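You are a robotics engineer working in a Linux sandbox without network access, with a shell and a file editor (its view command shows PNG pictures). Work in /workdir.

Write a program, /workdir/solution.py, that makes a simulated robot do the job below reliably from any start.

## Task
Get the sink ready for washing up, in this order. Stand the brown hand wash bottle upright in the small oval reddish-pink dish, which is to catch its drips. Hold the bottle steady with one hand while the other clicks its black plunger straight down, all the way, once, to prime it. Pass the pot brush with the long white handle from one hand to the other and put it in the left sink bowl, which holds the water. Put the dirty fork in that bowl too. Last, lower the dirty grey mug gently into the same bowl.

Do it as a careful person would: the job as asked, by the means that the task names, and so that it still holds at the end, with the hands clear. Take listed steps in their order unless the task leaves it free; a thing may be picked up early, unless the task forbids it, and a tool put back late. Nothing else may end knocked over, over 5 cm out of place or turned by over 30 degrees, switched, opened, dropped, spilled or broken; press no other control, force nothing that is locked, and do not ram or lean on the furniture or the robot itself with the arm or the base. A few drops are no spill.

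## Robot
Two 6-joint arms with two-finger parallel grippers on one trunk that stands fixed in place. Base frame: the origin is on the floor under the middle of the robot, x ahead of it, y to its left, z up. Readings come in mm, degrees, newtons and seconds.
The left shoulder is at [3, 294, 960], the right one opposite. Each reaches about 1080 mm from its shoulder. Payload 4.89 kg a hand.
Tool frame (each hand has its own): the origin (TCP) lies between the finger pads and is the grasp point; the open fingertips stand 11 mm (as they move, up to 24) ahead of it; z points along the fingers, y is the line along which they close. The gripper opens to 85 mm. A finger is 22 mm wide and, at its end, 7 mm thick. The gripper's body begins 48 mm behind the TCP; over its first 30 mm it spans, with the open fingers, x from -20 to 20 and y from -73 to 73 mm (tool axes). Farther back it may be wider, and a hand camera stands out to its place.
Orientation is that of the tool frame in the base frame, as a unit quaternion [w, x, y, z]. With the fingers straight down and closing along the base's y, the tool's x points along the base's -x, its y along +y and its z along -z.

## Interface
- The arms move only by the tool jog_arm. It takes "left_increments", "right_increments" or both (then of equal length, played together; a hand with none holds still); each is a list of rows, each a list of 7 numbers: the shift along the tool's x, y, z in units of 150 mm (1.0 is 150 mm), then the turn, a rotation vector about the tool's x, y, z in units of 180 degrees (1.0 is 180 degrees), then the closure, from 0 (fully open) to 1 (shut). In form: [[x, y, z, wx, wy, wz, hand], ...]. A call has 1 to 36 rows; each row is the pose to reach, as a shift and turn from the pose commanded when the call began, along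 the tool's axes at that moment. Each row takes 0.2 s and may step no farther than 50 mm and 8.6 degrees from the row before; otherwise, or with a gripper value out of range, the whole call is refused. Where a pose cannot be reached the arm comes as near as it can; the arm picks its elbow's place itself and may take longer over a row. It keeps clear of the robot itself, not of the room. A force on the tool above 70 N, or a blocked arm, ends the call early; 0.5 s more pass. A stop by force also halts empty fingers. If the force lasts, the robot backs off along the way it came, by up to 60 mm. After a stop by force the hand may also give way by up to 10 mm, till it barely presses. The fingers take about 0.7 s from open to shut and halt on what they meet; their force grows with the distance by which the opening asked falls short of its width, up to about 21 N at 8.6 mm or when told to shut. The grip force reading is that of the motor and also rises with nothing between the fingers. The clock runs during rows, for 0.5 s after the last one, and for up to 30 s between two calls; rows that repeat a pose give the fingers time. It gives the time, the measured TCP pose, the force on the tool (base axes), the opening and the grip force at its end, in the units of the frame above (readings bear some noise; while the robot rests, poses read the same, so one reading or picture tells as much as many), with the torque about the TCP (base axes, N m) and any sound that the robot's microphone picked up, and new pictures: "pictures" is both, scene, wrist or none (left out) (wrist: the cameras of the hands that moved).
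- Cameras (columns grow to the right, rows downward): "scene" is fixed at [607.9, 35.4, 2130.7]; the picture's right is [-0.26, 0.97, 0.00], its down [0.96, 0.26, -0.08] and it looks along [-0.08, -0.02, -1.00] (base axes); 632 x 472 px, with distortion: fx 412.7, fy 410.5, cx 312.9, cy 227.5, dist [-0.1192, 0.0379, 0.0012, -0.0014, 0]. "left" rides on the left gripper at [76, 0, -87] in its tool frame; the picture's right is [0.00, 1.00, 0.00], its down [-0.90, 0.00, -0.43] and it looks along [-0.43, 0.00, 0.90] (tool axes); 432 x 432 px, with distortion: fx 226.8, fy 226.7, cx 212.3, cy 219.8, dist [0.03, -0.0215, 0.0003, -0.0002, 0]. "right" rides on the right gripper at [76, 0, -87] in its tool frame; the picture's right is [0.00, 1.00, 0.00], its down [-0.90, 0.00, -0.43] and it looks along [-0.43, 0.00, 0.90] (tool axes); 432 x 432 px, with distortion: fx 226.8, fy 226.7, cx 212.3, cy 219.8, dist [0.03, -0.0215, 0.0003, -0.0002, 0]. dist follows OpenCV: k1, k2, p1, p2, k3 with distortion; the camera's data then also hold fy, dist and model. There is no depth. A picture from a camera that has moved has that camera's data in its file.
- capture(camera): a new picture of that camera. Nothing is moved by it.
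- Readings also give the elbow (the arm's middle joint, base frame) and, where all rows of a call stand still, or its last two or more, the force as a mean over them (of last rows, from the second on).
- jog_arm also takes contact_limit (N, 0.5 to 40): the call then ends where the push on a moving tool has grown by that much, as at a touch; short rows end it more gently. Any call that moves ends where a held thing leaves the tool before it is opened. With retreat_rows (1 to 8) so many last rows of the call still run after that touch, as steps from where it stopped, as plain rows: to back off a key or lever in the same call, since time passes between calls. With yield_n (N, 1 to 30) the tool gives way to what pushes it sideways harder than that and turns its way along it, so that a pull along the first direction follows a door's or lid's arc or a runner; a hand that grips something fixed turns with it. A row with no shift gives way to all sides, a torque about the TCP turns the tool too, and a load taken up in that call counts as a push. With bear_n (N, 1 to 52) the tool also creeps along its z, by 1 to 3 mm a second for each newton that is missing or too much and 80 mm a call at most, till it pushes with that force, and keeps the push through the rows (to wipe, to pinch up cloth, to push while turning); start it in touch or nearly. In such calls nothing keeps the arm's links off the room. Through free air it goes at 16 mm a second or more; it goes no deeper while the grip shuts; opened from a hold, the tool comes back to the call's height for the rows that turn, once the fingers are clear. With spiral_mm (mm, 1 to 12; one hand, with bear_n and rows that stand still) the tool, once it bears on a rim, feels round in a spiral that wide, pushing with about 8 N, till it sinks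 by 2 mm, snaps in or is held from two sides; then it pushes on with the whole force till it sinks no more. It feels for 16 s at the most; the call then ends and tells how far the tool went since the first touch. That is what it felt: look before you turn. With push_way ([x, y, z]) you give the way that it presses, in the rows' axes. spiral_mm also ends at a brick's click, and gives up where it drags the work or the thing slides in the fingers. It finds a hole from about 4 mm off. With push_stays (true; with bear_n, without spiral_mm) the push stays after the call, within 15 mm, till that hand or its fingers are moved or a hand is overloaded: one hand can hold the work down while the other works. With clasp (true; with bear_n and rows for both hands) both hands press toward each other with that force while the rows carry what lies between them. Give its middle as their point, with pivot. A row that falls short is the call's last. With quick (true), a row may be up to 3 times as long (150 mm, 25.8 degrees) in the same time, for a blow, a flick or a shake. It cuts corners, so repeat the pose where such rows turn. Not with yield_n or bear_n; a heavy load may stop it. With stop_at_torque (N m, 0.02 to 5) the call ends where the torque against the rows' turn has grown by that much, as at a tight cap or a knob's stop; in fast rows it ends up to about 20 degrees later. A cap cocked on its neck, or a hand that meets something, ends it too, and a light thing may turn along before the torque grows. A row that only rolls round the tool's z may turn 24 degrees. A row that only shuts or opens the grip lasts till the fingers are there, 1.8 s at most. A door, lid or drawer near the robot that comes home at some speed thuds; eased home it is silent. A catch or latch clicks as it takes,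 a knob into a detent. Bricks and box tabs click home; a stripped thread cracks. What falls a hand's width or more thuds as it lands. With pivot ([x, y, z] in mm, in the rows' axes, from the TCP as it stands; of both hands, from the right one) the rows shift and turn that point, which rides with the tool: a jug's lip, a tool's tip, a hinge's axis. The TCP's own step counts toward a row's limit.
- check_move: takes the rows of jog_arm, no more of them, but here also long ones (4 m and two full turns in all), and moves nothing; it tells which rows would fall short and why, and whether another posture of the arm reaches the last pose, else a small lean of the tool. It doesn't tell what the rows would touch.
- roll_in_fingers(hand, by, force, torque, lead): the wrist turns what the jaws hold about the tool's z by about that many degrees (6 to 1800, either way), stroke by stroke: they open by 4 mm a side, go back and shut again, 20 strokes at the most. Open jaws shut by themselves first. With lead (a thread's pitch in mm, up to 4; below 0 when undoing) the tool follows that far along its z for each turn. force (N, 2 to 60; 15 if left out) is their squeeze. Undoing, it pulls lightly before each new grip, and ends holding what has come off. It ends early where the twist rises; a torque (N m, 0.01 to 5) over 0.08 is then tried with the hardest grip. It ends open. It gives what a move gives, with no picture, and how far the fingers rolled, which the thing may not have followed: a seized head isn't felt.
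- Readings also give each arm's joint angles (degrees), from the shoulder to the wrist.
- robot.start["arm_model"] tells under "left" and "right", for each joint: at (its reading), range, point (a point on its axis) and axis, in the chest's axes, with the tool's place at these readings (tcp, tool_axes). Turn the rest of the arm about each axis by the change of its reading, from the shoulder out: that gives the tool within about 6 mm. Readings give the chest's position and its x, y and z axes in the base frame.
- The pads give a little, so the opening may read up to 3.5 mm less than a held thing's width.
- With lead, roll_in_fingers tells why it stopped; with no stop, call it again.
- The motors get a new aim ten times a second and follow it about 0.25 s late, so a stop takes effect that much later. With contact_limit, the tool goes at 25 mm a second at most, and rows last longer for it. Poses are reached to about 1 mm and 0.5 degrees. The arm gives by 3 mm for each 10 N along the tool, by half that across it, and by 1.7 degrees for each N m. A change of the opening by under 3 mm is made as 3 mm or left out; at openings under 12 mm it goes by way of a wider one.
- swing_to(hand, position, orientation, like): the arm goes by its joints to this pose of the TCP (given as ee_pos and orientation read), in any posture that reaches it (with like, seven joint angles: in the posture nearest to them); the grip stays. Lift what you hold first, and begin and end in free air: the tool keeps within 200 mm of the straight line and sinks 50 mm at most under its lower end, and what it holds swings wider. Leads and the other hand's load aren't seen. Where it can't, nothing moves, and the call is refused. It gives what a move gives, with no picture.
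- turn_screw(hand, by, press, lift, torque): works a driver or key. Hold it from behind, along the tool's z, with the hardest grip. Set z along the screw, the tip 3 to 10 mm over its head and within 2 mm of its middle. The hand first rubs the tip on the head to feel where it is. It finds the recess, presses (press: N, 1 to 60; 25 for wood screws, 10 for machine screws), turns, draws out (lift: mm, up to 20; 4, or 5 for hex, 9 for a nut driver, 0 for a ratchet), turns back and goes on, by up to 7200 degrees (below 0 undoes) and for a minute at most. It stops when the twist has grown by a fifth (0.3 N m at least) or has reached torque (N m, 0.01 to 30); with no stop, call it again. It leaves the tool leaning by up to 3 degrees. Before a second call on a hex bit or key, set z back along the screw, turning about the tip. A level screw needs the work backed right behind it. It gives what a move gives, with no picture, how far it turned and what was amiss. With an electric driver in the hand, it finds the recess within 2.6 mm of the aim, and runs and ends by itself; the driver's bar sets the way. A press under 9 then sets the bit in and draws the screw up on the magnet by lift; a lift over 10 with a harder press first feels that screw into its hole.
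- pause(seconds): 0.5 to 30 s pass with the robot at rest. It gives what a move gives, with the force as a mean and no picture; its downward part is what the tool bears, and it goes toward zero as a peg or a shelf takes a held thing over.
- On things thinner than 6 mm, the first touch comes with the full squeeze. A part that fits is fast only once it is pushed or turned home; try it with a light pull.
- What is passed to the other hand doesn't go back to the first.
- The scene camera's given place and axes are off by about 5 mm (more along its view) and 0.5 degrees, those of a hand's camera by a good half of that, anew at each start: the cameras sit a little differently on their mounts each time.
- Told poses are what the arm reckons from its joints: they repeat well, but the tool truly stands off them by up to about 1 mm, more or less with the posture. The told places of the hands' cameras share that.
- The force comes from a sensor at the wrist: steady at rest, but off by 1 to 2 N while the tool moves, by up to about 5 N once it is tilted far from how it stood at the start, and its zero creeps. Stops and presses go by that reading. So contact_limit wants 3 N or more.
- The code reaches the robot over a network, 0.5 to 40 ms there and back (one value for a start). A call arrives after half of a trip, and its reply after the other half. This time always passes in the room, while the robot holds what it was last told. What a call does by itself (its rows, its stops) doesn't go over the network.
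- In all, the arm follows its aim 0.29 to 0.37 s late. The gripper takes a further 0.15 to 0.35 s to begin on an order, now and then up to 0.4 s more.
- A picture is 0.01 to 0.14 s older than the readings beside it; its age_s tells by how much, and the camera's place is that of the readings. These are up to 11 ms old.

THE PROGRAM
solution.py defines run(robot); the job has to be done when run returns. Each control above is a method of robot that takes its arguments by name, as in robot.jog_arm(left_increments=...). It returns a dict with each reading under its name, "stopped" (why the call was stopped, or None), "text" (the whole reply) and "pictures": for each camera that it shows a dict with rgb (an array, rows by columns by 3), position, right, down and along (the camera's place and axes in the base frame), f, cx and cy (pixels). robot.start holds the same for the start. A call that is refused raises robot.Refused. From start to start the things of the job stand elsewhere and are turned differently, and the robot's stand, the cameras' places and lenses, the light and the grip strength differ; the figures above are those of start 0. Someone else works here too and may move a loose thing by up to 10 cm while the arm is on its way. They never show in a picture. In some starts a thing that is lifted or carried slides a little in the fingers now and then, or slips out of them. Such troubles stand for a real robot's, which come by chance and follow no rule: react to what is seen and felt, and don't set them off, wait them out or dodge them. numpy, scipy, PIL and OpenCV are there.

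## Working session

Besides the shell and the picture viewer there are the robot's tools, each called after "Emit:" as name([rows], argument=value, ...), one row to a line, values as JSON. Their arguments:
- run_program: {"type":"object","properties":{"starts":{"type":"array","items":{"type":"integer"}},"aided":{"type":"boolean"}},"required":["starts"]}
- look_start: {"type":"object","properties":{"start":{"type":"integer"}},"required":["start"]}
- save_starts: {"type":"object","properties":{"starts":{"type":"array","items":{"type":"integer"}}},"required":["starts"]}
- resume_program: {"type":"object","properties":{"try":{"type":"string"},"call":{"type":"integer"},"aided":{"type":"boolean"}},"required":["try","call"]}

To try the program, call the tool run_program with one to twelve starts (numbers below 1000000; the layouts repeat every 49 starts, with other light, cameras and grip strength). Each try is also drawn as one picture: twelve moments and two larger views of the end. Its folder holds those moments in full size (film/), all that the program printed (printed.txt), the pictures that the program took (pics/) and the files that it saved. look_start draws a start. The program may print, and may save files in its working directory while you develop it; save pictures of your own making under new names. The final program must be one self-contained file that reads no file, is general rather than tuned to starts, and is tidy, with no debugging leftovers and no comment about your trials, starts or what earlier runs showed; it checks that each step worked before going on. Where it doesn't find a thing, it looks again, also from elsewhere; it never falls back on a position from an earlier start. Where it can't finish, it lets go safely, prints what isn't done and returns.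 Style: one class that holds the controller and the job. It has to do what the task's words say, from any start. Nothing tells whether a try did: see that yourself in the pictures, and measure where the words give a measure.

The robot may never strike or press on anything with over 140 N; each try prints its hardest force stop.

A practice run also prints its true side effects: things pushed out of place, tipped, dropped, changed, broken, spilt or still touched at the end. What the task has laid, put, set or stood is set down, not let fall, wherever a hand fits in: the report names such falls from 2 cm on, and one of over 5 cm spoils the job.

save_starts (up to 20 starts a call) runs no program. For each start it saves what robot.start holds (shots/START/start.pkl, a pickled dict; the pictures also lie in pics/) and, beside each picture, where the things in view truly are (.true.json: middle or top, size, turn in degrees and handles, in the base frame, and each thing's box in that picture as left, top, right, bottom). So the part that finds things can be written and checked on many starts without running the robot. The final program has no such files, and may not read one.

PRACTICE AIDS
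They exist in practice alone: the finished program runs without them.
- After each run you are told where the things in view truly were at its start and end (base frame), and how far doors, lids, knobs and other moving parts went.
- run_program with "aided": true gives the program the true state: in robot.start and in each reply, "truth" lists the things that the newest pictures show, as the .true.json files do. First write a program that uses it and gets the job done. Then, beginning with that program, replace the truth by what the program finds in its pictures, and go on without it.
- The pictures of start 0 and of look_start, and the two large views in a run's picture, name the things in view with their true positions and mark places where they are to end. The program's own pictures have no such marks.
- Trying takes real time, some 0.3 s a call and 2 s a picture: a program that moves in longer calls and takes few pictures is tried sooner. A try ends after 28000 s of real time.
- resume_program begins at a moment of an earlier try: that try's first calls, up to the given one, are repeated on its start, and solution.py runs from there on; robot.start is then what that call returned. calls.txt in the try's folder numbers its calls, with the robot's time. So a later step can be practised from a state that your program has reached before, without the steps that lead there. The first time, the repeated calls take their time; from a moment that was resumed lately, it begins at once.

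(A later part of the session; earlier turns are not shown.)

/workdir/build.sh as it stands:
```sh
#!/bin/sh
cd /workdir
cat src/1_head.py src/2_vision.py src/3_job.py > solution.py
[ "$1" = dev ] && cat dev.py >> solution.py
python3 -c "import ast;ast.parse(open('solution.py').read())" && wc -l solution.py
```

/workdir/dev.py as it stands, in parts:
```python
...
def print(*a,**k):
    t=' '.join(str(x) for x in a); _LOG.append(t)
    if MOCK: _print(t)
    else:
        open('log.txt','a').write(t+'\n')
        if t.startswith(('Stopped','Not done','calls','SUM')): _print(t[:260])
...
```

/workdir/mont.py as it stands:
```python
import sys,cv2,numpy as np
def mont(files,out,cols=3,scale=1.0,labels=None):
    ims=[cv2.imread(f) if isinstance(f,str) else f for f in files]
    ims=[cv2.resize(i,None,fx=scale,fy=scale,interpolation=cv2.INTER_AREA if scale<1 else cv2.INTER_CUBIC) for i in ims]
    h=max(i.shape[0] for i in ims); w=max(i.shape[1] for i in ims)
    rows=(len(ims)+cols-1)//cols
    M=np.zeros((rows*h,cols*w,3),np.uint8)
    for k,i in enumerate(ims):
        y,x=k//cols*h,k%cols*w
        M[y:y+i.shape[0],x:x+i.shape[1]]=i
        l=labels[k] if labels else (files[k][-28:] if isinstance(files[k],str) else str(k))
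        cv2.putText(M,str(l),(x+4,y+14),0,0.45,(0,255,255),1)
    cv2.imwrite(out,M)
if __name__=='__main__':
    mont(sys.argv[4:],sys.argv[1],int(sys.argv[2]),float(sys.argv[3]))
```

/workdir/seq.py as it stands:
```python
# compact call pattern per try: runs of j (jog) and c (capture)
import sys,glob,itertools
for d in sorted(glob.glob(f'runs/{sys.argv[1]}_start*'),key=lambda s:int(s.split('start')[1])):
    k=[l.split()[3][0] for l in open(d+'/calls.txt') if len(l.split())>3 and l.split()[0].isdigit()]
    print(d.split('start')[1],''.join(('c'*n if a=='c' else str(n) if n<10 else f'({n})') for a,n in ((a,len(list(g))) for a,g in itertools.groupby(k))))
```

View /workdir/v/end.png

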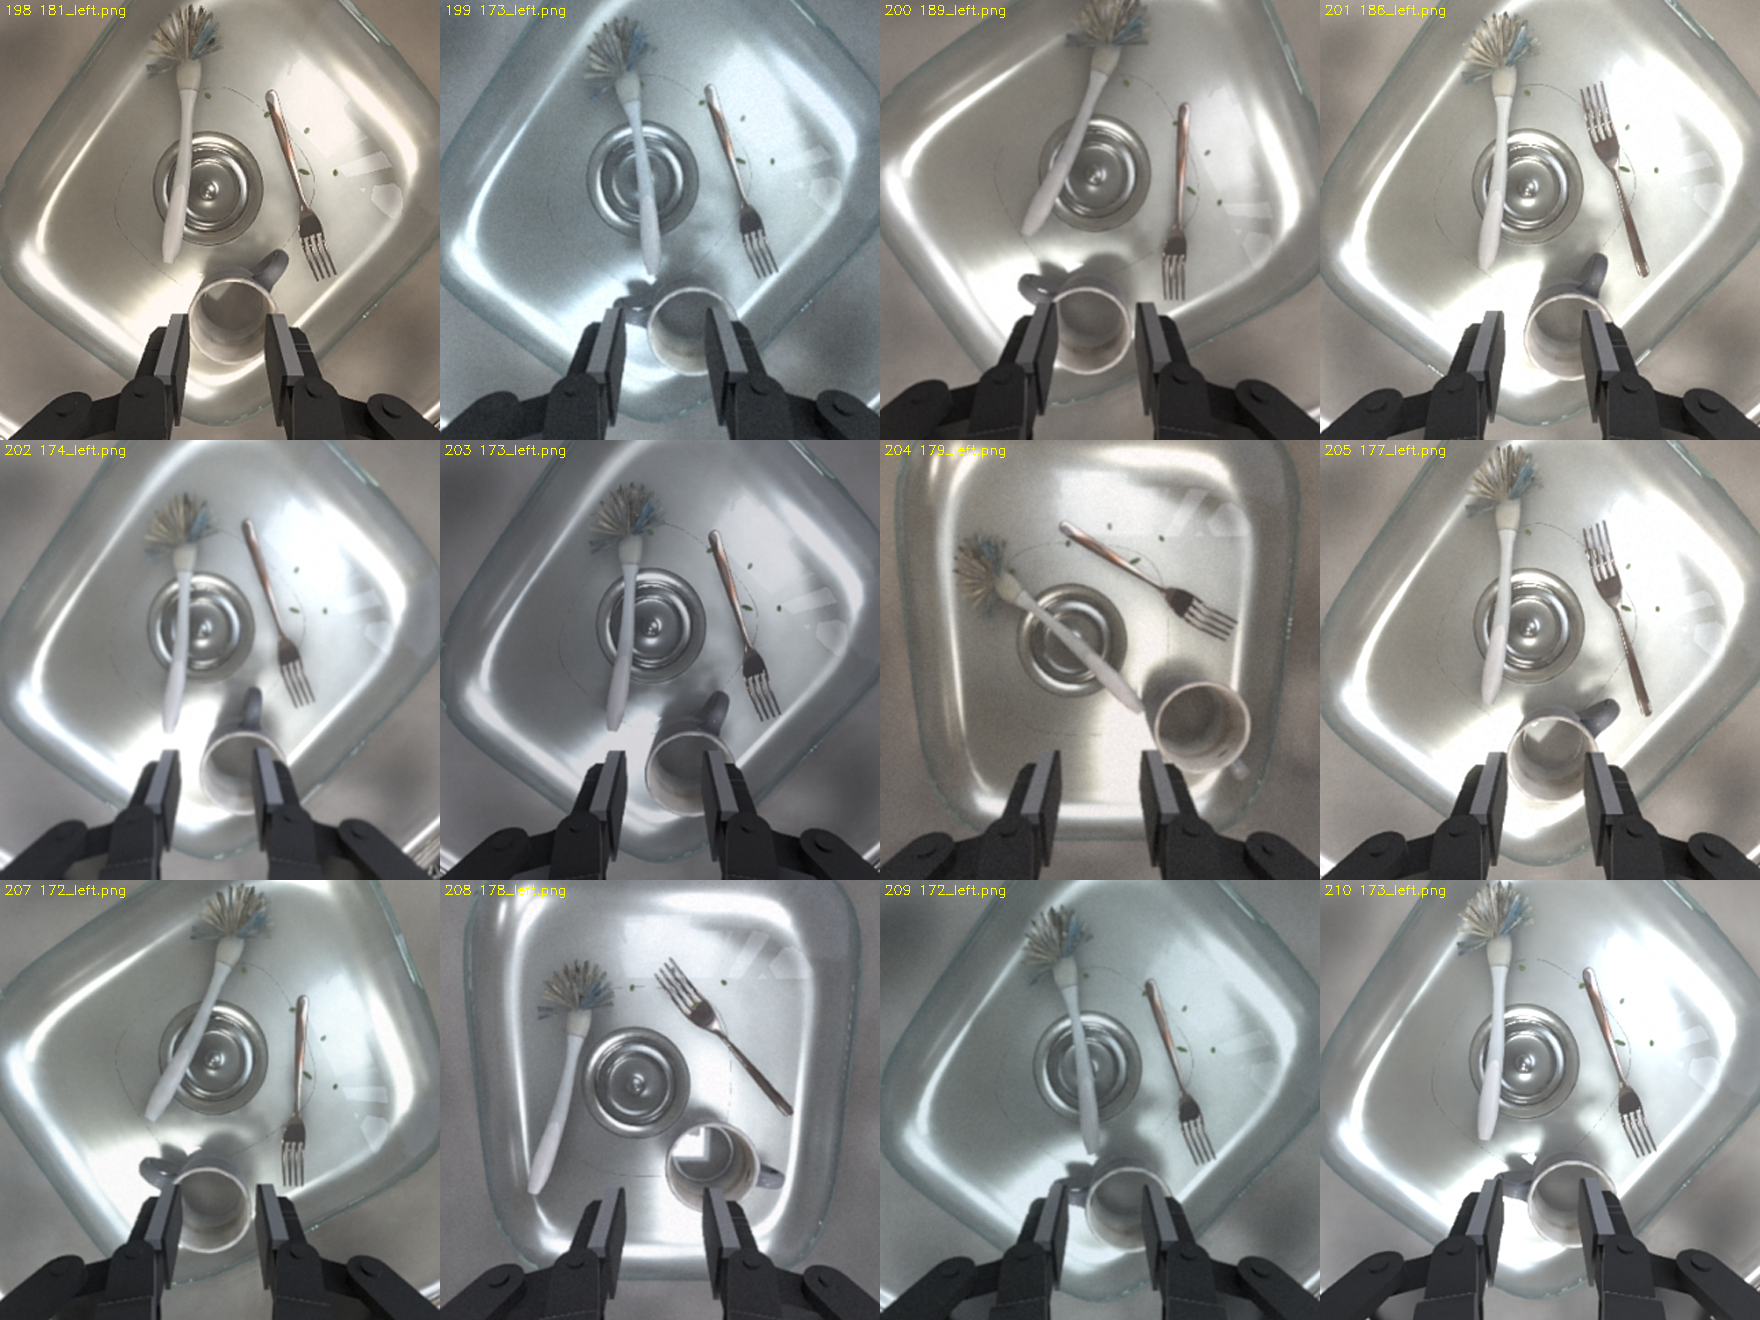

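View /workdir/v/dish.png

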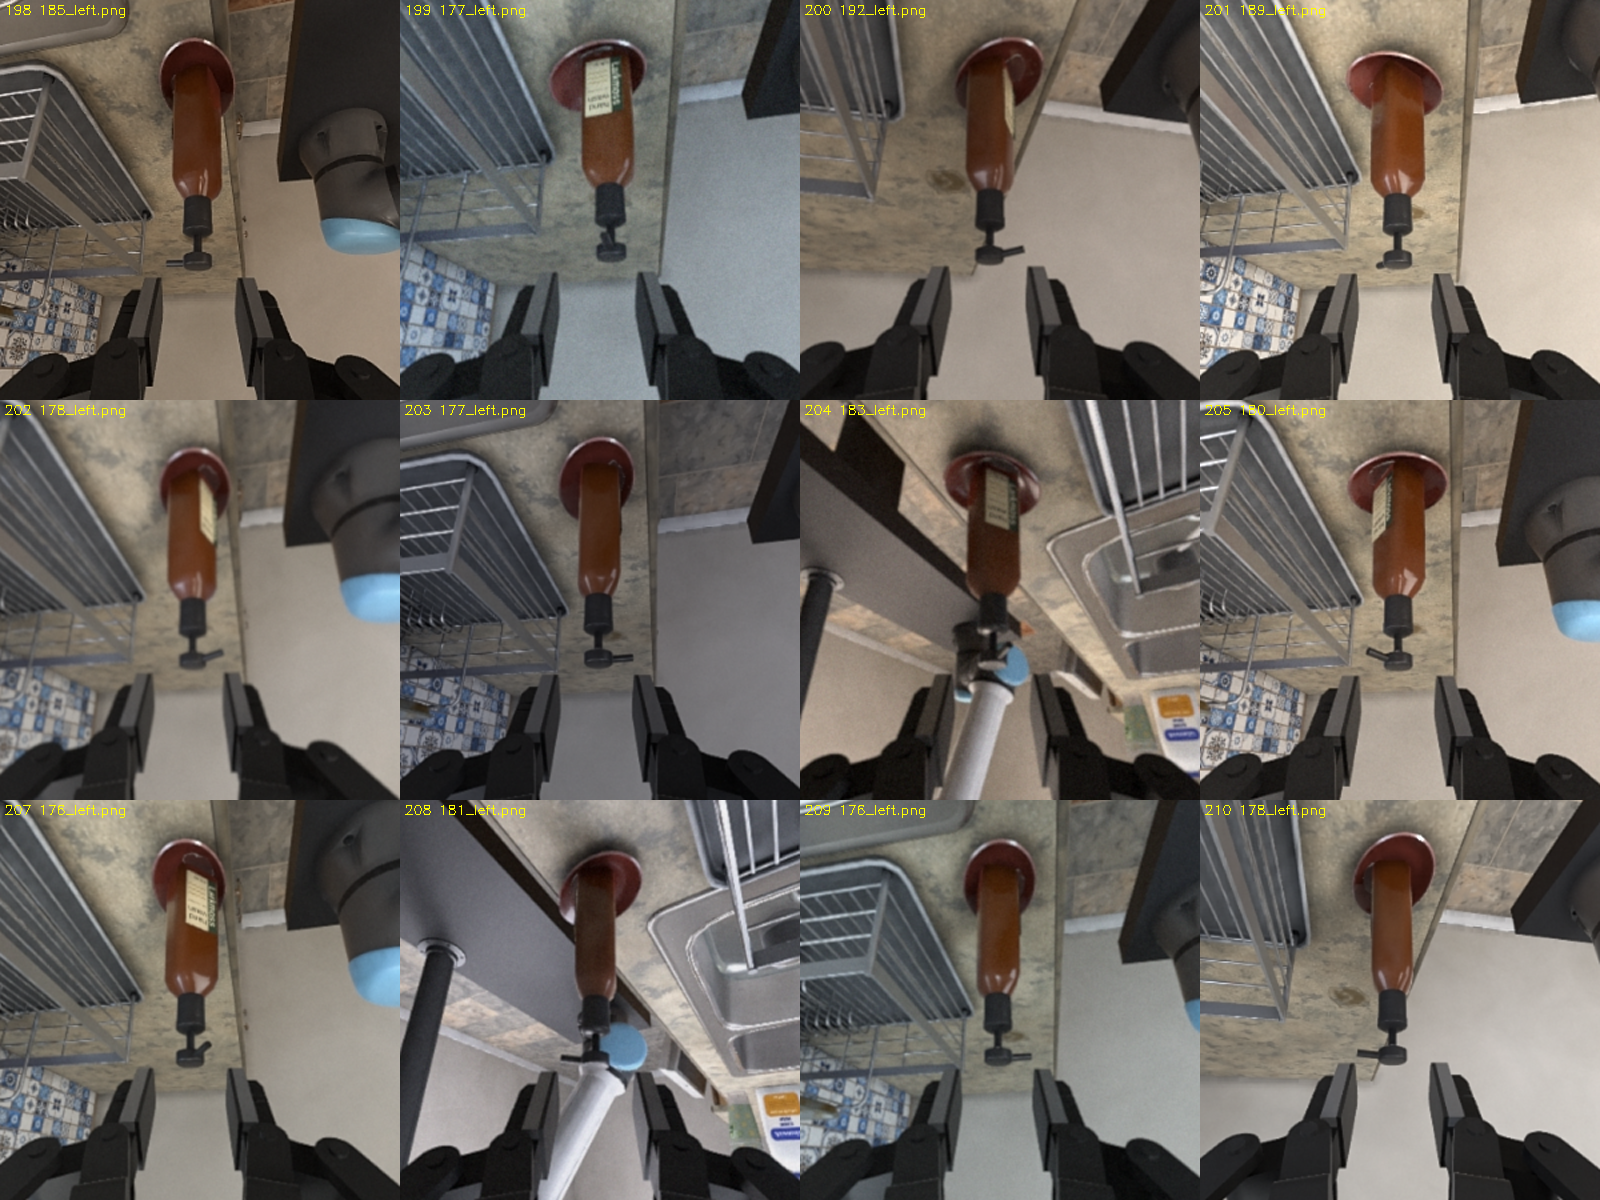

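```bash
cd /workdir && python3 seq.py 079 | cut -c1-200 | head -4; ls runs/079_start199/pics | grep png | sed -n 10,32p | tr '\n' ' '; sed -n 30,66p runs/079_start199/calls.txt | tr '\n' ';' | cut -c1-1500; cat runs/079_start199/pics/000_left.json | head -c 600
```

```text
198 ccc2c1c1c2c2c1c3c1c1c5ccc1ccc2ccc4cccc2c1c1c(10)c3c1c1c6cc(11)c2c2c1c2c1c1c1c8cc2c2c1c1c(10)ccc1cc1
199 ccc2c1c1c2c2c1c3c1c1c5ccc1ccc2ccc4cccc2c1c1c(11)c2c1c1c7cc(11)c2c2c1c1c8cc2c2c1c1c9ccc1cc1
200 ccc2c1c1c2c2c1c3c1c1c5ccc1ccc2ccc5cccc3c1c1c(11)c2c1c1c7cc(11)c2c2c1c1c4c2c1c1c8cc2c2c1c1c9ccc1cc1
201 ccc2c1c1c2c2c2c2c2c2c1c3c1c1c5ccc1ccc2ccc4cccc2c1c1c(11)c2c1c1c7cc(11)c2c2c1c1c9cc2c2c1c1c9ccc1cc1
016_right.png 020_left.png 023_left.png 029_right.png 031_right.png 034_right.png 043_left.png 044_right.png 045_left.png 047_left.png 048_right.png 049_left.png 053_left.png 054_right.png 055_left.png 062_left.png 063_left.png 064_left.png 065_left.png 071_right.png 073_right.png 076_right.png 092_right.png 30 78.0 s jog_arm;31 83.2 s jog_arm;32 83.2 s capture;33 83.4 s capture;34 84.2 s capture;35 87.1 s jog_arm;36 87.1 s capture;37 87.3 s capture;38 88.0 s capture;39 89.7 s jog_arm;40 92.3 s jog_arm;41 92.3 s capture;42 92.5 s capture;43 93.3 s capture;44 95.0 s jog_arm;45 97.5 s jog_arm;46 104.1 s jog_arm;47 107.2 s jog_arm;48 107.2 s capture;49 108.9 s capture;50 109.1 s capture;51 110.8 s capture;52 116.8 s jog_arm;53 125.5 s jog_arm;54 125.5 s capture;55 129.3 s jog_arm;56 129.3 s capture;57 132.7 s jog_arm;58 132.7 s capture;59 135.4 s jog_arm;60 137.4 s jog_arm;61 140.3 s jog_arm;62 142.7 s jog_arm;63 149.4 s jog_arm;64 151.8 s jog_arm;65 154.7 s jog_arm;66 156.1 s jog_arm;
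{"position": [273.0, 170.4, 1379.1], "right": [-0.0002, 1.0, -0.0015], "down": [0.9025, 0.0008, 0.4307], "along": [0.4307, -0.0013, -0.9025], "f": 226.8, "cx": 212.3, "cy": 219.8, "fy": 226.7, "dist": [0.03, -0.0215, 0.0003, -0.0002, 0], "model": "radial", "age_s": 0.027}
```

```bash
cd /workdir && d=runs/079_start199/pics; python3 mont.py v/a.png 4 1.0 $d/023_left.png $d/045_left.png $d/049_left.png $d/055_left.png $d/062_left.png $d/063_left.png $d/064_left.png $d/065_left.png
```

```text
(no output)
```

View /workdir/v/a.png

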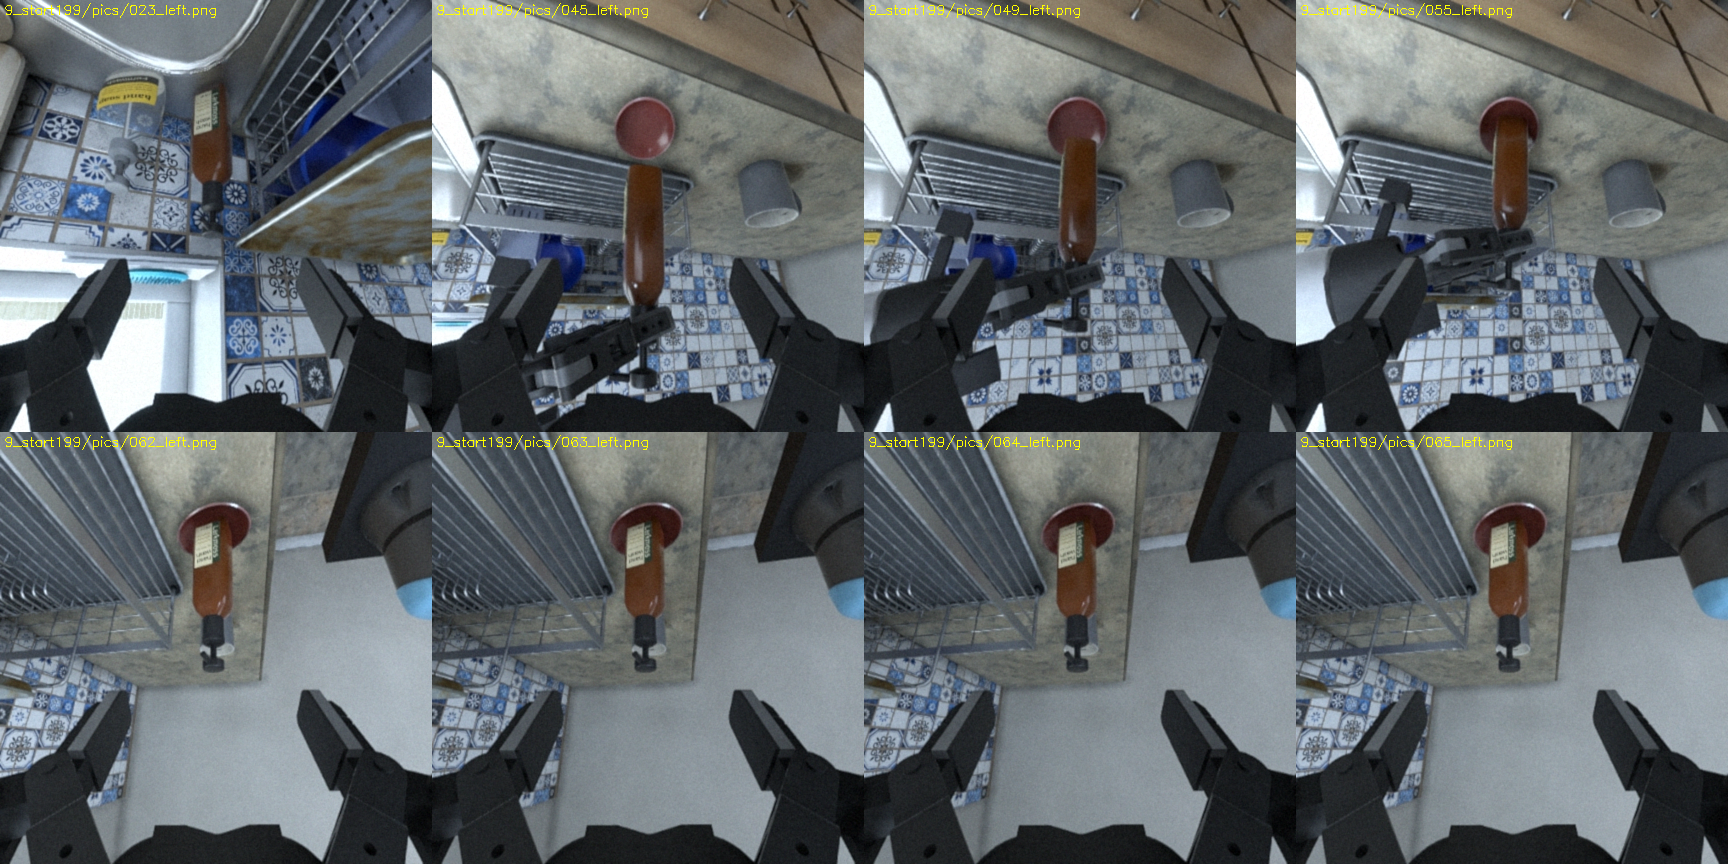

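```bash
cd /workdir && sed -n 66,72p runs/079_start199/calls.txt | tr '\n' ';'; cat > probe9.py <<'E'
import json, numpy as np
from scipy.spatial.transform import Rotation
def run(robot):
    r = robot.start
    for h in ('left','right'):
        R = Rotation.from_quat(np.roll(r[h+'_orientation'], -1)).as_matrix()
        print(h, r[h+'_ee_pos'], 'F', r[h+'_contact_force'], 'M', r[h+'_moment'], 'w', r[h+'_width'], 'z', R[:,2].round(2), 'y', R[:,1].round(2))
    seen={}
    for cam in ('left','right','scene'):
        t = robot.capture(camera=cam).get('truth')
        for th in (t if isinstance(t,list) else t.get('things', [])):
            if 'hand wash' in th['name'] or 'trinket' in th['name']: seen[th['name']]={a:th.get(a) for a in th if a in ('centre','tilt','yaw')}
    print(seen)
E
cp probe9.py solution.py; d=runs/079_start199/pics; python3 mont.py v/a.png 3 1.0 $d/071_right.png $d/073_right.png $d/076_right.png
```

```text
66 156.1 s jog_arm;67 158.5 s jog_arm;68 169.9 s jog_arm;69 175.8 s jog_arm;70 175.8 s capture;71 200.1 s jog_arm;72 204.4 s jog_arm;
```

View /workdir/v/a.png

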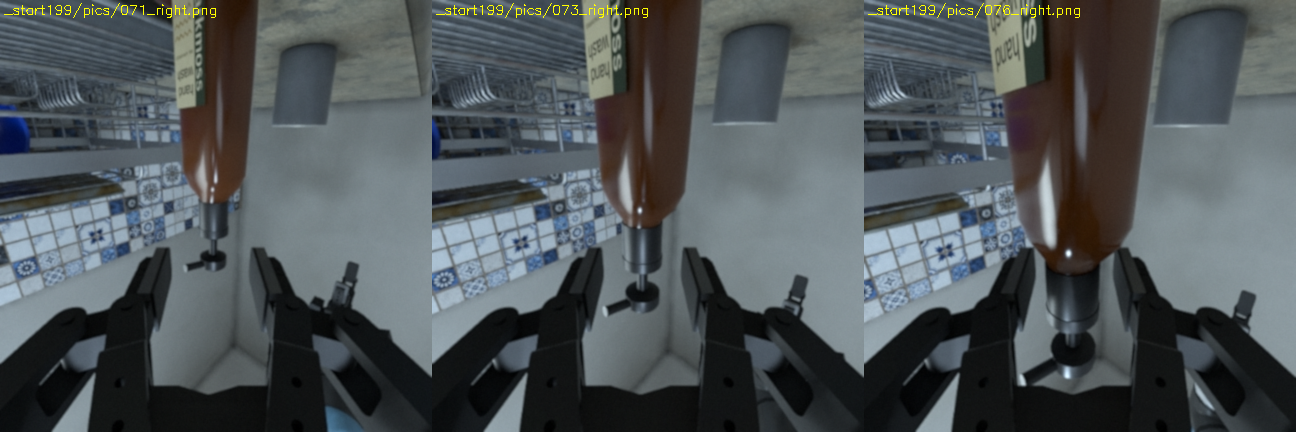

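Emit:
resume_program(try="079_start199", call=59, aided=true)

```text
start 199: the program ran to its end; ended at 135 s after 3 calls; force stops 0; side effects: amber soap is still touched; picture: runs/080_start199/film.png
truly, at the start (base frame, mm): hand wash bottle middle [893.0, 37.0, 1007.0], turned -49.0 degrees; trinket dish middle [401.0, 319.0, 919.0], turned 18.0 degrees; black hand wash pump middle [891.0, 35.0, 1122.0], slid to -0.0 (shut 0.0, open 12.0); pot brush middle [639.0, -622.0, 770.0], turned 12.0 degrees; left sink bowl top [638.0, -145.0, 751.0], turned -90.0 degrees; dirty fork middle [350.0, -400.0, 921.0], turned -90.0 degrees; dirty mug middle [431.0, 572.0, 957.0], turned 92.0 degrees
truly, at the end (base frame, mm): hand wash bottle middle [401.0, 323.0, 1008.0], turned 11.0 degrees; trinket dish middle [401.0, 319.0, 919.0], turned 18.0 degrees; black hand wash pump middle [402.0, 320.0, 1122.0], slid to -0.0 (shut 0.0, open 12.0); pot brush middle [639.0, -622.0, 770.0], turned 12.0 degrees; left sink bowl top [638.0, -145.0, 751.0], turned -90.0 degrees; dirty fork middle [350.0, -400.0, 921.0], turned -90.0 degrees; dirty mug middle [431.0, 572.0, 957.0], turned 92.0 degrees; dish rack middle [705.0, 276.0, 1012.0], turned -90.0 degrees; dish rack drip tray middle [705.0, 276.0, 918.0], turned -90.0 degrees; utensil drawer middle [507.0, 376.0, 748.0], slid to 0.0 (shut 0.0, open 400.0); cutlery holder middle [714.0, 155.0, 995.0], turned -90.0 degrees; baking pan middle [822.0, 245.0, 1120.0], turned -90.0 degrees
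truly, parts that move: black hand wash pump slides from 0 (shut) to 12 (open) mm: -0 at the start, -0 to -0 on the way, -0 at the end; pull-down spray head slides from 0 (shut) to 60 (open) mm: -0 at the start, -0 to -0 on the way, -0 at the end; utensil drawer slides from 0 (shut) to 400 (open) mm: 0 at the start, 0 to 0 on the way, 0 at the end; grey hand soap pump slides from 0 (shut) to 12 (open) mm: -0 at the start, -0 to -0 on the way, -0 at the end; tap spout turns from 0 (shut) to -75 (open) degrees: 0 at the start, 0 to 0 on the way, 0 at the end
left [330.3, 640.5, 1278.5] F [0.1, 0.1, -0.4] M [-0.02, 0.01, -0.02] w 85.1 z [-0. -0. -1.] y [-0.  1. -0.]
right [399.4, 320.5, 1079.9] F [2.4, 0.0, 2.8] M [-0.24, 0.27, 0.14] w 25.5 z [ 0.66  0.75 -0.07] y [-0.75  0.66  0.  ]
{'hand wash bottle': {'centre': [401.0, 323.0, 1008.0], 'yaw': 11.0, 'tilt': 0}, 'trinket dish': {'centre': [401.0, 319.0, 919.0], 'yaw': 18.0, 'tilt': 0}, 'black hand wash pump': {'centre': [402.0, 320.0, 1122.0]}}
```

Emit:
resume_program(try="079_start199", call=63, aided=true)

```text
start 199: the program ran to its end; ended at 149 s after 3 calls; force stops 0; side effects: amber soap is still touched; amber pump is still touched; picture: runs/081_start199/film.png
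truly, at the start (base frame, mm): hand wash bottle middle [893.0, 37.0, 1007.0], turned -49.0 degrees; trinket dish middle [401.0, 319.0, 919.0], turned 18.0 degrees; black hand wash pump middle [891.0, 35.0, 1122.0], slid to -0.0 (shut 0.0, open 12.0); pot brush middle [639.0, -622.0, 770.0], turned 12.0 degrees; left sink bowl top [638.0, -145.0, 751.0], turned -90.0 degrees; dirty fork middle [350.0, -400.0, 921.0], turned -90.0 degrees; dirty mug middle [431.0, 572.0, 957.0], turned 92.0 degrees
truly, at the end (base frame, mm): hand wash bottle middle [402.0, 323.0, 1007.0], turned 11.0 degrees; trinket dish middle [401.0, 319.0, 919.0], turned 18.0 degrees; black hand wash pump middle [402.0, 320.0, 1110.0], slid to 12.0 (shut 0.0, open 12.0); pot brush middle [639.0, -622.0, 770.0], turned 12.0 degrees; left sink bowl top [638.0, -145.0, 751.0], turned -90.0 degrees; dirty fork middle [350.0, -400.0, 921.0], turned -90.0 degrees; dirty mug middle [431.0, 572.0, 957.0], turned 92.0 degrees; dish rack middle [705.0, 276.0, 1012.0], turned -90.0 degrees; dish rack drip tray middle [705.0, 276.0, 918.0], turned -90.0 degrees; utensil drawer middle [507.0, 376.0, 748.0], slid to 0.0 (shut 0.0, open 400.0); cutlery holder middle [714.0, 155.0, 995.0], turned -90.0 degrees; baking pan middle [822.0, 245.0, 1120.0], turned -90.0 degrees
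truly, parts that move: black hand wash pump slides from 0 (shut) to 12 (open) mm: -0 at the start, -0 to 12 on the way, 12 at the end; utensil drawer slides from 0 (shut) to 400 (open) mm: 0 at the start, 0 to 0 on the way, 0 at the end
left [401.5, 321.7, 1142.0] F [-2.6, 0.6, 24.3] M [-0.03, 0.13, 0.02] w 0.0 z [ 0.01  0.   -1.  ] y [-0.26  0.97 -0.  ]
right [399.9, 320.3, 1079.9] F [4.6, 0.1, 2.9] M [-0.2, 0.28, 0.06] w 25.5 z [ 0.66  0.75 -0.07] y [-0.75  0.66  0.  ]
{'hand wash bottle': {'centre': [402.0, 323.0, 1007.0], 'yaw': 11.0, 'tilt': 0}, 'trinket dish': {'centre': [401.0, 319.0, 919.0], 'yaw': 18.0, 'tilt': 0}, 'black hand wash pump': {'centre': [402.0, 320.0, 1110.0]}}
```

Emit:
resume_program(try="079_start199", call=65, aided=true)

```text
start 199: the program ran to its end; ended at 155 s after 3 calls; force stops 0; side effects: amber soap is still touched; picture: runs/082_start199/film.png
truly, at the start (base frame, mm): hand wash bottle middle [893.0, 37.0, 1007.0], turned -49.0 degrees; trinket dish middle [401.0, 319.0, 919.0], turned 18.0 degrees; black hand wash pump middle [891.0, 35.0, 1122.0], slid to -0.0 (shut 0.0, open 12.0); pot brush middle [639.0, -622.0, 770.0], turned 12.0 degrees; left sink bowl top [638.0, -145.0, 751.0], turned -90.0 degrees; dirty fork middle [350.0, -400.0, 921.0], turned -90.0 degrees; dirty mug middle [431.0, 572.0, 957.0], turned 92.0 degrees
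truly, at the end (base frame, mm): hand wash bottle middle [401.0, 323.0, 1008.0], turned 11.0 degrees; trinket dish middle [401.0, 319.0, 919.0], turned 18.0 degrees; black hand wash pump middle [402.0, 321.0, 1123.0], slid to -0.0 (shut 0.0, open 12.0); pot brush middle [639.0, -622.0, 770.0], turned 12.0 degrees; left sink bowl top [638.0, -145.0, 751.0], turned -90.0 degrees; dirty fork middle [350.0, -400.0, 921.0], turned -90.0 degrees; dirty mug middle [431.0, 572.0, 957.0], turned 92.0 degrees; dish rack middle [705.0, 276.0, 1012.0], turned -90.0 degrees; dish rack drip tray middle [705.0, 276.0, 918.0], turned -90.0 degrees; utensil drawer middle [507.0, 376.0, 748.0], slid to 0.0 (shut 0.0, open 400.0); cutlery holder middle [714.0, 155.0, 995.0], turned -90.0 degrees; baking pan middle [822.0, 245.0, 1120.0], turned -90.0 degrees
truly, parts that move: black hand wash pump slides from 0 (shut) to 12 (open) mm: -0 at the start, -0 to 12 on the way, -0 at the end; utensil drawer slides from 0 (shut) to 400 (open) mm: 0 at the start, 0 to 0 on the way, 0 at the end
left [330.8, 640.7, 1279.8] F [0.3, 0.0, -0.4] M [0.01, 0.04, 0.02] w 0.0 z [ 0. -0. -1.] y [-0.  1. -0.]
right [399.1, 320.8, 1079.9] F [1.8, 0.6, 2.6] M [-0.23, 0.25, 0.03] w 25.5 z [ 0.66  0.75 -0.07] y [-0.75  0.66  0.  ]
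{'hand wash bottle': {'centre': [401.0, 323.0, 1008.0], 'yaw': 11.0, 'tilt': 0}, 'trinket dish': {'centre': [401.0, 319.0, 919.0], 'yaw': 18.0, 'tilt': 0}, 'black hand wash pump': {'centre': [402.0, 321.0, 1123.0]}}
```

Emit:
resume_program(try="079_start199", call=68, aided=true)

```text
start 199: the program ran to its end; ended at 170 s after 3 calls; force stops 0; side effects: none; picture: runs/083_start199/film.png
truly, at the start (base frame, mm): hand wash bottle middle [893.0, 37.0, 1007.0], turned -49.0 degrees; trinket dish middle [401.0, 319.0, 919.0], turned 18.0 degrees; black hand wash pump middle [891.0, 35.0, 1122.0], slid to -0.0 (shut 0.0, open 12.0); pot brush middle [639.0, -622.0, 770.0], turned 12.0 degrees; left sink bowl top [638.0, -145.0, 751.0], turned -90.0 degrees; dirty fork middle [350.0, -400.0, 921.0], turned -90.0 degrees; dirty mug middle [431.0, 572.0, 957.0], turned 92.0 degrees
truly, at the end (base frame, mm): hand wash bottle middle [388.0, 315.0, 1007.0], turned 3.0 degrees; trinket dish middle [401.0, 319.0, 919.0], turned 17.0 degrees; black hand wash pump middle [388.0, 312.0, 1122.0], slid to -0.0 (shut 0.0, open 12.0); pot brush middle [639.0, -622.0, 770.0], turned 12.0 degrees; left sink bowl top [638.0, -145.0, 751.0], turned -90.0 degrees; dirty fork middle [350.0, -400.0, 921.0], turned -90.0 degrees; dirty mug middle [431.0, 572.0, 957.0], turned 92.0 degrees; tap spout middle [796.0, -398.0, 1314.0], turned to 0.0 degrees (shut 0.0, open -75.0)
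truly, parts that move: black hand wash pump slides from 0 (shut) to 12 (open) mm: -0 at the start, -0 to -0 on the way, -0 at the end; utensil drawer slides from 0 (shut) to 400 (open) mm: 0 at the start, 0 to 0 on the way, 0 at the end; tap spout turns from 0 (shut) to -75 (open) degrees: 0 at the start, 0 to 0 on the way, 0 at the end
left [331.1, 640.5, 1279.8] F [-0.6, 0.1, -0.5] M [-0.02, -0.08, 0.01] w 0.0 z [ 0. -0. -1.] y [-0.  1. -0.]
right [595.2, -368.2, 1627.0] F [-1.4, 1.5, 1.4] M [-0.01, 0.08, -0.21] w 44.8 z [ 0.92 -0.14 -0.37] y [0.27 0.91 0.32]
{'hand wash bottle': {'centre': [388.0, 315.0, 1007.0], 'yaw': 3.0, 'tilt': 0}, 'trinket dish': {'centre': [401.0, 319.0, 919.0], 'yaw': 17.0, 'tilt': 0}, 'black hand wash pump': {'centre': [388.0, 312.0, 1122.0]}}
```

View /workdir/runs/079_start199/film.png

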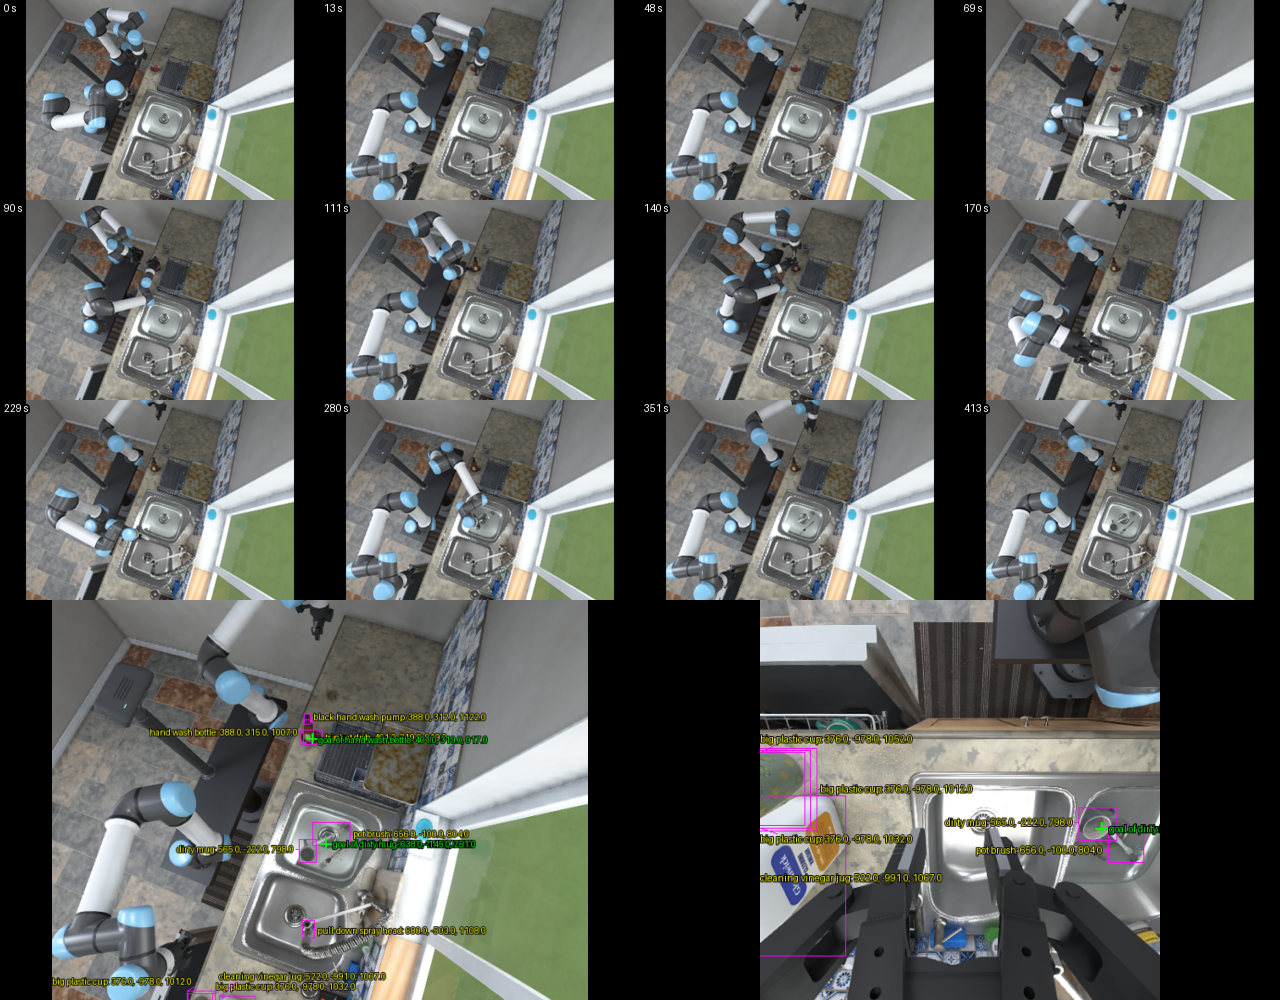

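```bash
cd /workdir && cat probe9.py && cp solution.py /tmp/probe_current.py && ./build.sh && cmp solution.py solution_v14.py && echo same && wc -l solution.py && ls runs | tail -20
```

```text
import json, numpy as np
from scipy.spatial.transform import Rotation
def run(robot):
    r = robot.start
    for h in ('left','right'):
        R = Rotation.from_quat(np.roll(r[h+'_orientation'], -1)).as_matrix()
        print(h, r[h+'_ee_pos'], 'F', r[h+'_contact_force'], 'M', r[h+'_moment'], 'w', r[h+'_width'], 'z', R[:,2].round(2), 'y', R[:,1].round(2))
    seen={}
    for cam in ('left','right','scene'):
        t = robot.capture(camera=cam).get('truth')
        for th in (t if isinstance(t,list) else t.get('things', [])):
            if 'hand wash' in th['name'] or 'trinket' in th['name']: seen[th['name']]={a:th.get(a) for a in th if a in ('centre','tilt','yaw')}
    print(seen)
1600 solution.py
same
1600 solution.py
078_start24
078_start25
078_start26
078_start9
079_start198
079_start199
079_start200
079_start201
079_start202
079_start203
079_start204
079_start205
079_start207
079_start208
079_start209
079_start210
080_start199
081_start199
082_start199
083_start199
```

```bash
cd /workdir && sed -n 55,75p runs/079_start199/calls.txt | cut -c1-260; cat runs/079_start199/printed.txt; for r in 080 081 082 083; do echo $r; cat runs/${r}_start199/printed.txt; done
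```

```text
55 129.3 s jog_arm
56 129.3 s capture
57 132.7 s jog_arm
58 132.7 s capture
59 135.4 s jog_arm
60 137.4 s jog_arm
61 140.3 s jog_arm
62 142.7 s jog_arm
63 149.4 s jog_arm
64 151.8 s jog_arm
65 154.7 s jog_arm
66 156.1 s jog_arm
67 158.5 s jog_arm
68 169.9 s jog_arm
69 175.8 s jog_arm
70 175.8 s capture
71 200.1 s jog_arm
72 204.4 s jog_arm
73 204.4 s capture
74 208.5 s jog_arm
75 208.5 s capture
Done: stand the bottle in the dish
Done: prime the pump
Done: pass the brush into the left bowl
Done: put the fork into the left bowl
Done: lower the mug into the left bowl
Done: see that the bottle still stands in the dish
080
left [330.3, 640.5, 1278.5] F [0.1, 0.1, -0.4] M [-0.02, 0.01, -0.02] w 85.1 z [-0. -0. -1.] y [-0.  1. -0.]
right [399.4, 320.5, 1079.9] F [2.4, 0.0, 2.8] M [-0.24, 0.27, 0.14] w 25.5 z [ 0.66  0.75 -0.07] y [-0.75  0.66  0.  ]
{'hand wash bottle': {'centre': [401.0, 323.0, 1008.0], 'yaw': 11.0, 'tilt': 0}, 'trinket dish': {'centre': [401.0, 319.0, 919.0], 'yaw': 18.0, 'tilt': 0}, 'black hand wash pump': {'centre': [402.0, 320.0, 1122.0]}}
081
left [401.5, 321.7, 1142.0] F [-2.6, 0.6, 24.3] M [-0.03, 0.13, 0.02] w 0.0 z [ 0.01  0.   -1.  ] y [-0.26  0.97 -0.  ]
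right [399.9, 320.3, 1079.9] F [4.6, 0.1, 2.9] M [-0.2, 0.28, 0.06] w 25.5 z [ 0.66  0.75 -0.07] y [-0.75  0.66  0.  ]
{'hand wash bottle': {'centre': [402.0, 323.0, 1007.0], 'yaw': 11.0, 'tilt': 0}, 'trinket dish': {'centre': [401.0, 319.0, 919.0], 'yaw': 18.0, 'tilt': 0}, 'black hand wash pump': {'centre': [402.0, 320.0, 1110.0]}}
082
left [330.8, 640.7, 1279.8] F [0.3, 0.0, -0.4] M [0.01, 0.04, 0.02] w 0.0 z [ 0. -0. -1.] y [-0.  1. -0.]
right [399.1, 320.8, 1079.9] F [1.8, 0.6, 2.6] M [-0.23, 0.25, 0.03] w 25.5 z [ 0.66  0.75 -0.07] y [-0.75  0.66  0.  ]
{'hand wash bottle': {'centre': [401.0, 323.0, 1008.0], 'yaw': 11.0, 'tilt': 0}, 'trinket dish': {'centre': [401.0, 319.0, 919.0], 'yaw': 18.0, 'tilt': 0}, 'black hand wash pump': {'centre': [402.0, 321.0, 1123.0]}}
083
left [331.1, 640.5, 1279.8] F [-0.6, 0.1, -0.5] M [-0.02, -0.08, 0.01] w 0.0 z [ 0. -0. -1.] y [-0.  1. -0.]
right [595.2, -368.2, 1627.0] F [-1.4, 1.5, 1.4] M [-0.01, 0.08, -0.21] w 44.8 z [ 0.92 -0.14 -0.37] y [0.27 0.91 0.32]
{'hand wash bottle': {'centre': [388.0, 315.0, 1007.0], 'yaw': 3.0, 'tilt': 0}, 'trinket dish': {'centre': [401.0, 319.0, 919.0], 'yaw': 17.0, 'tilt': 0}, 'black hand wash pump': {'centre': [388.0, 312.0, 1122.0]}}
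```

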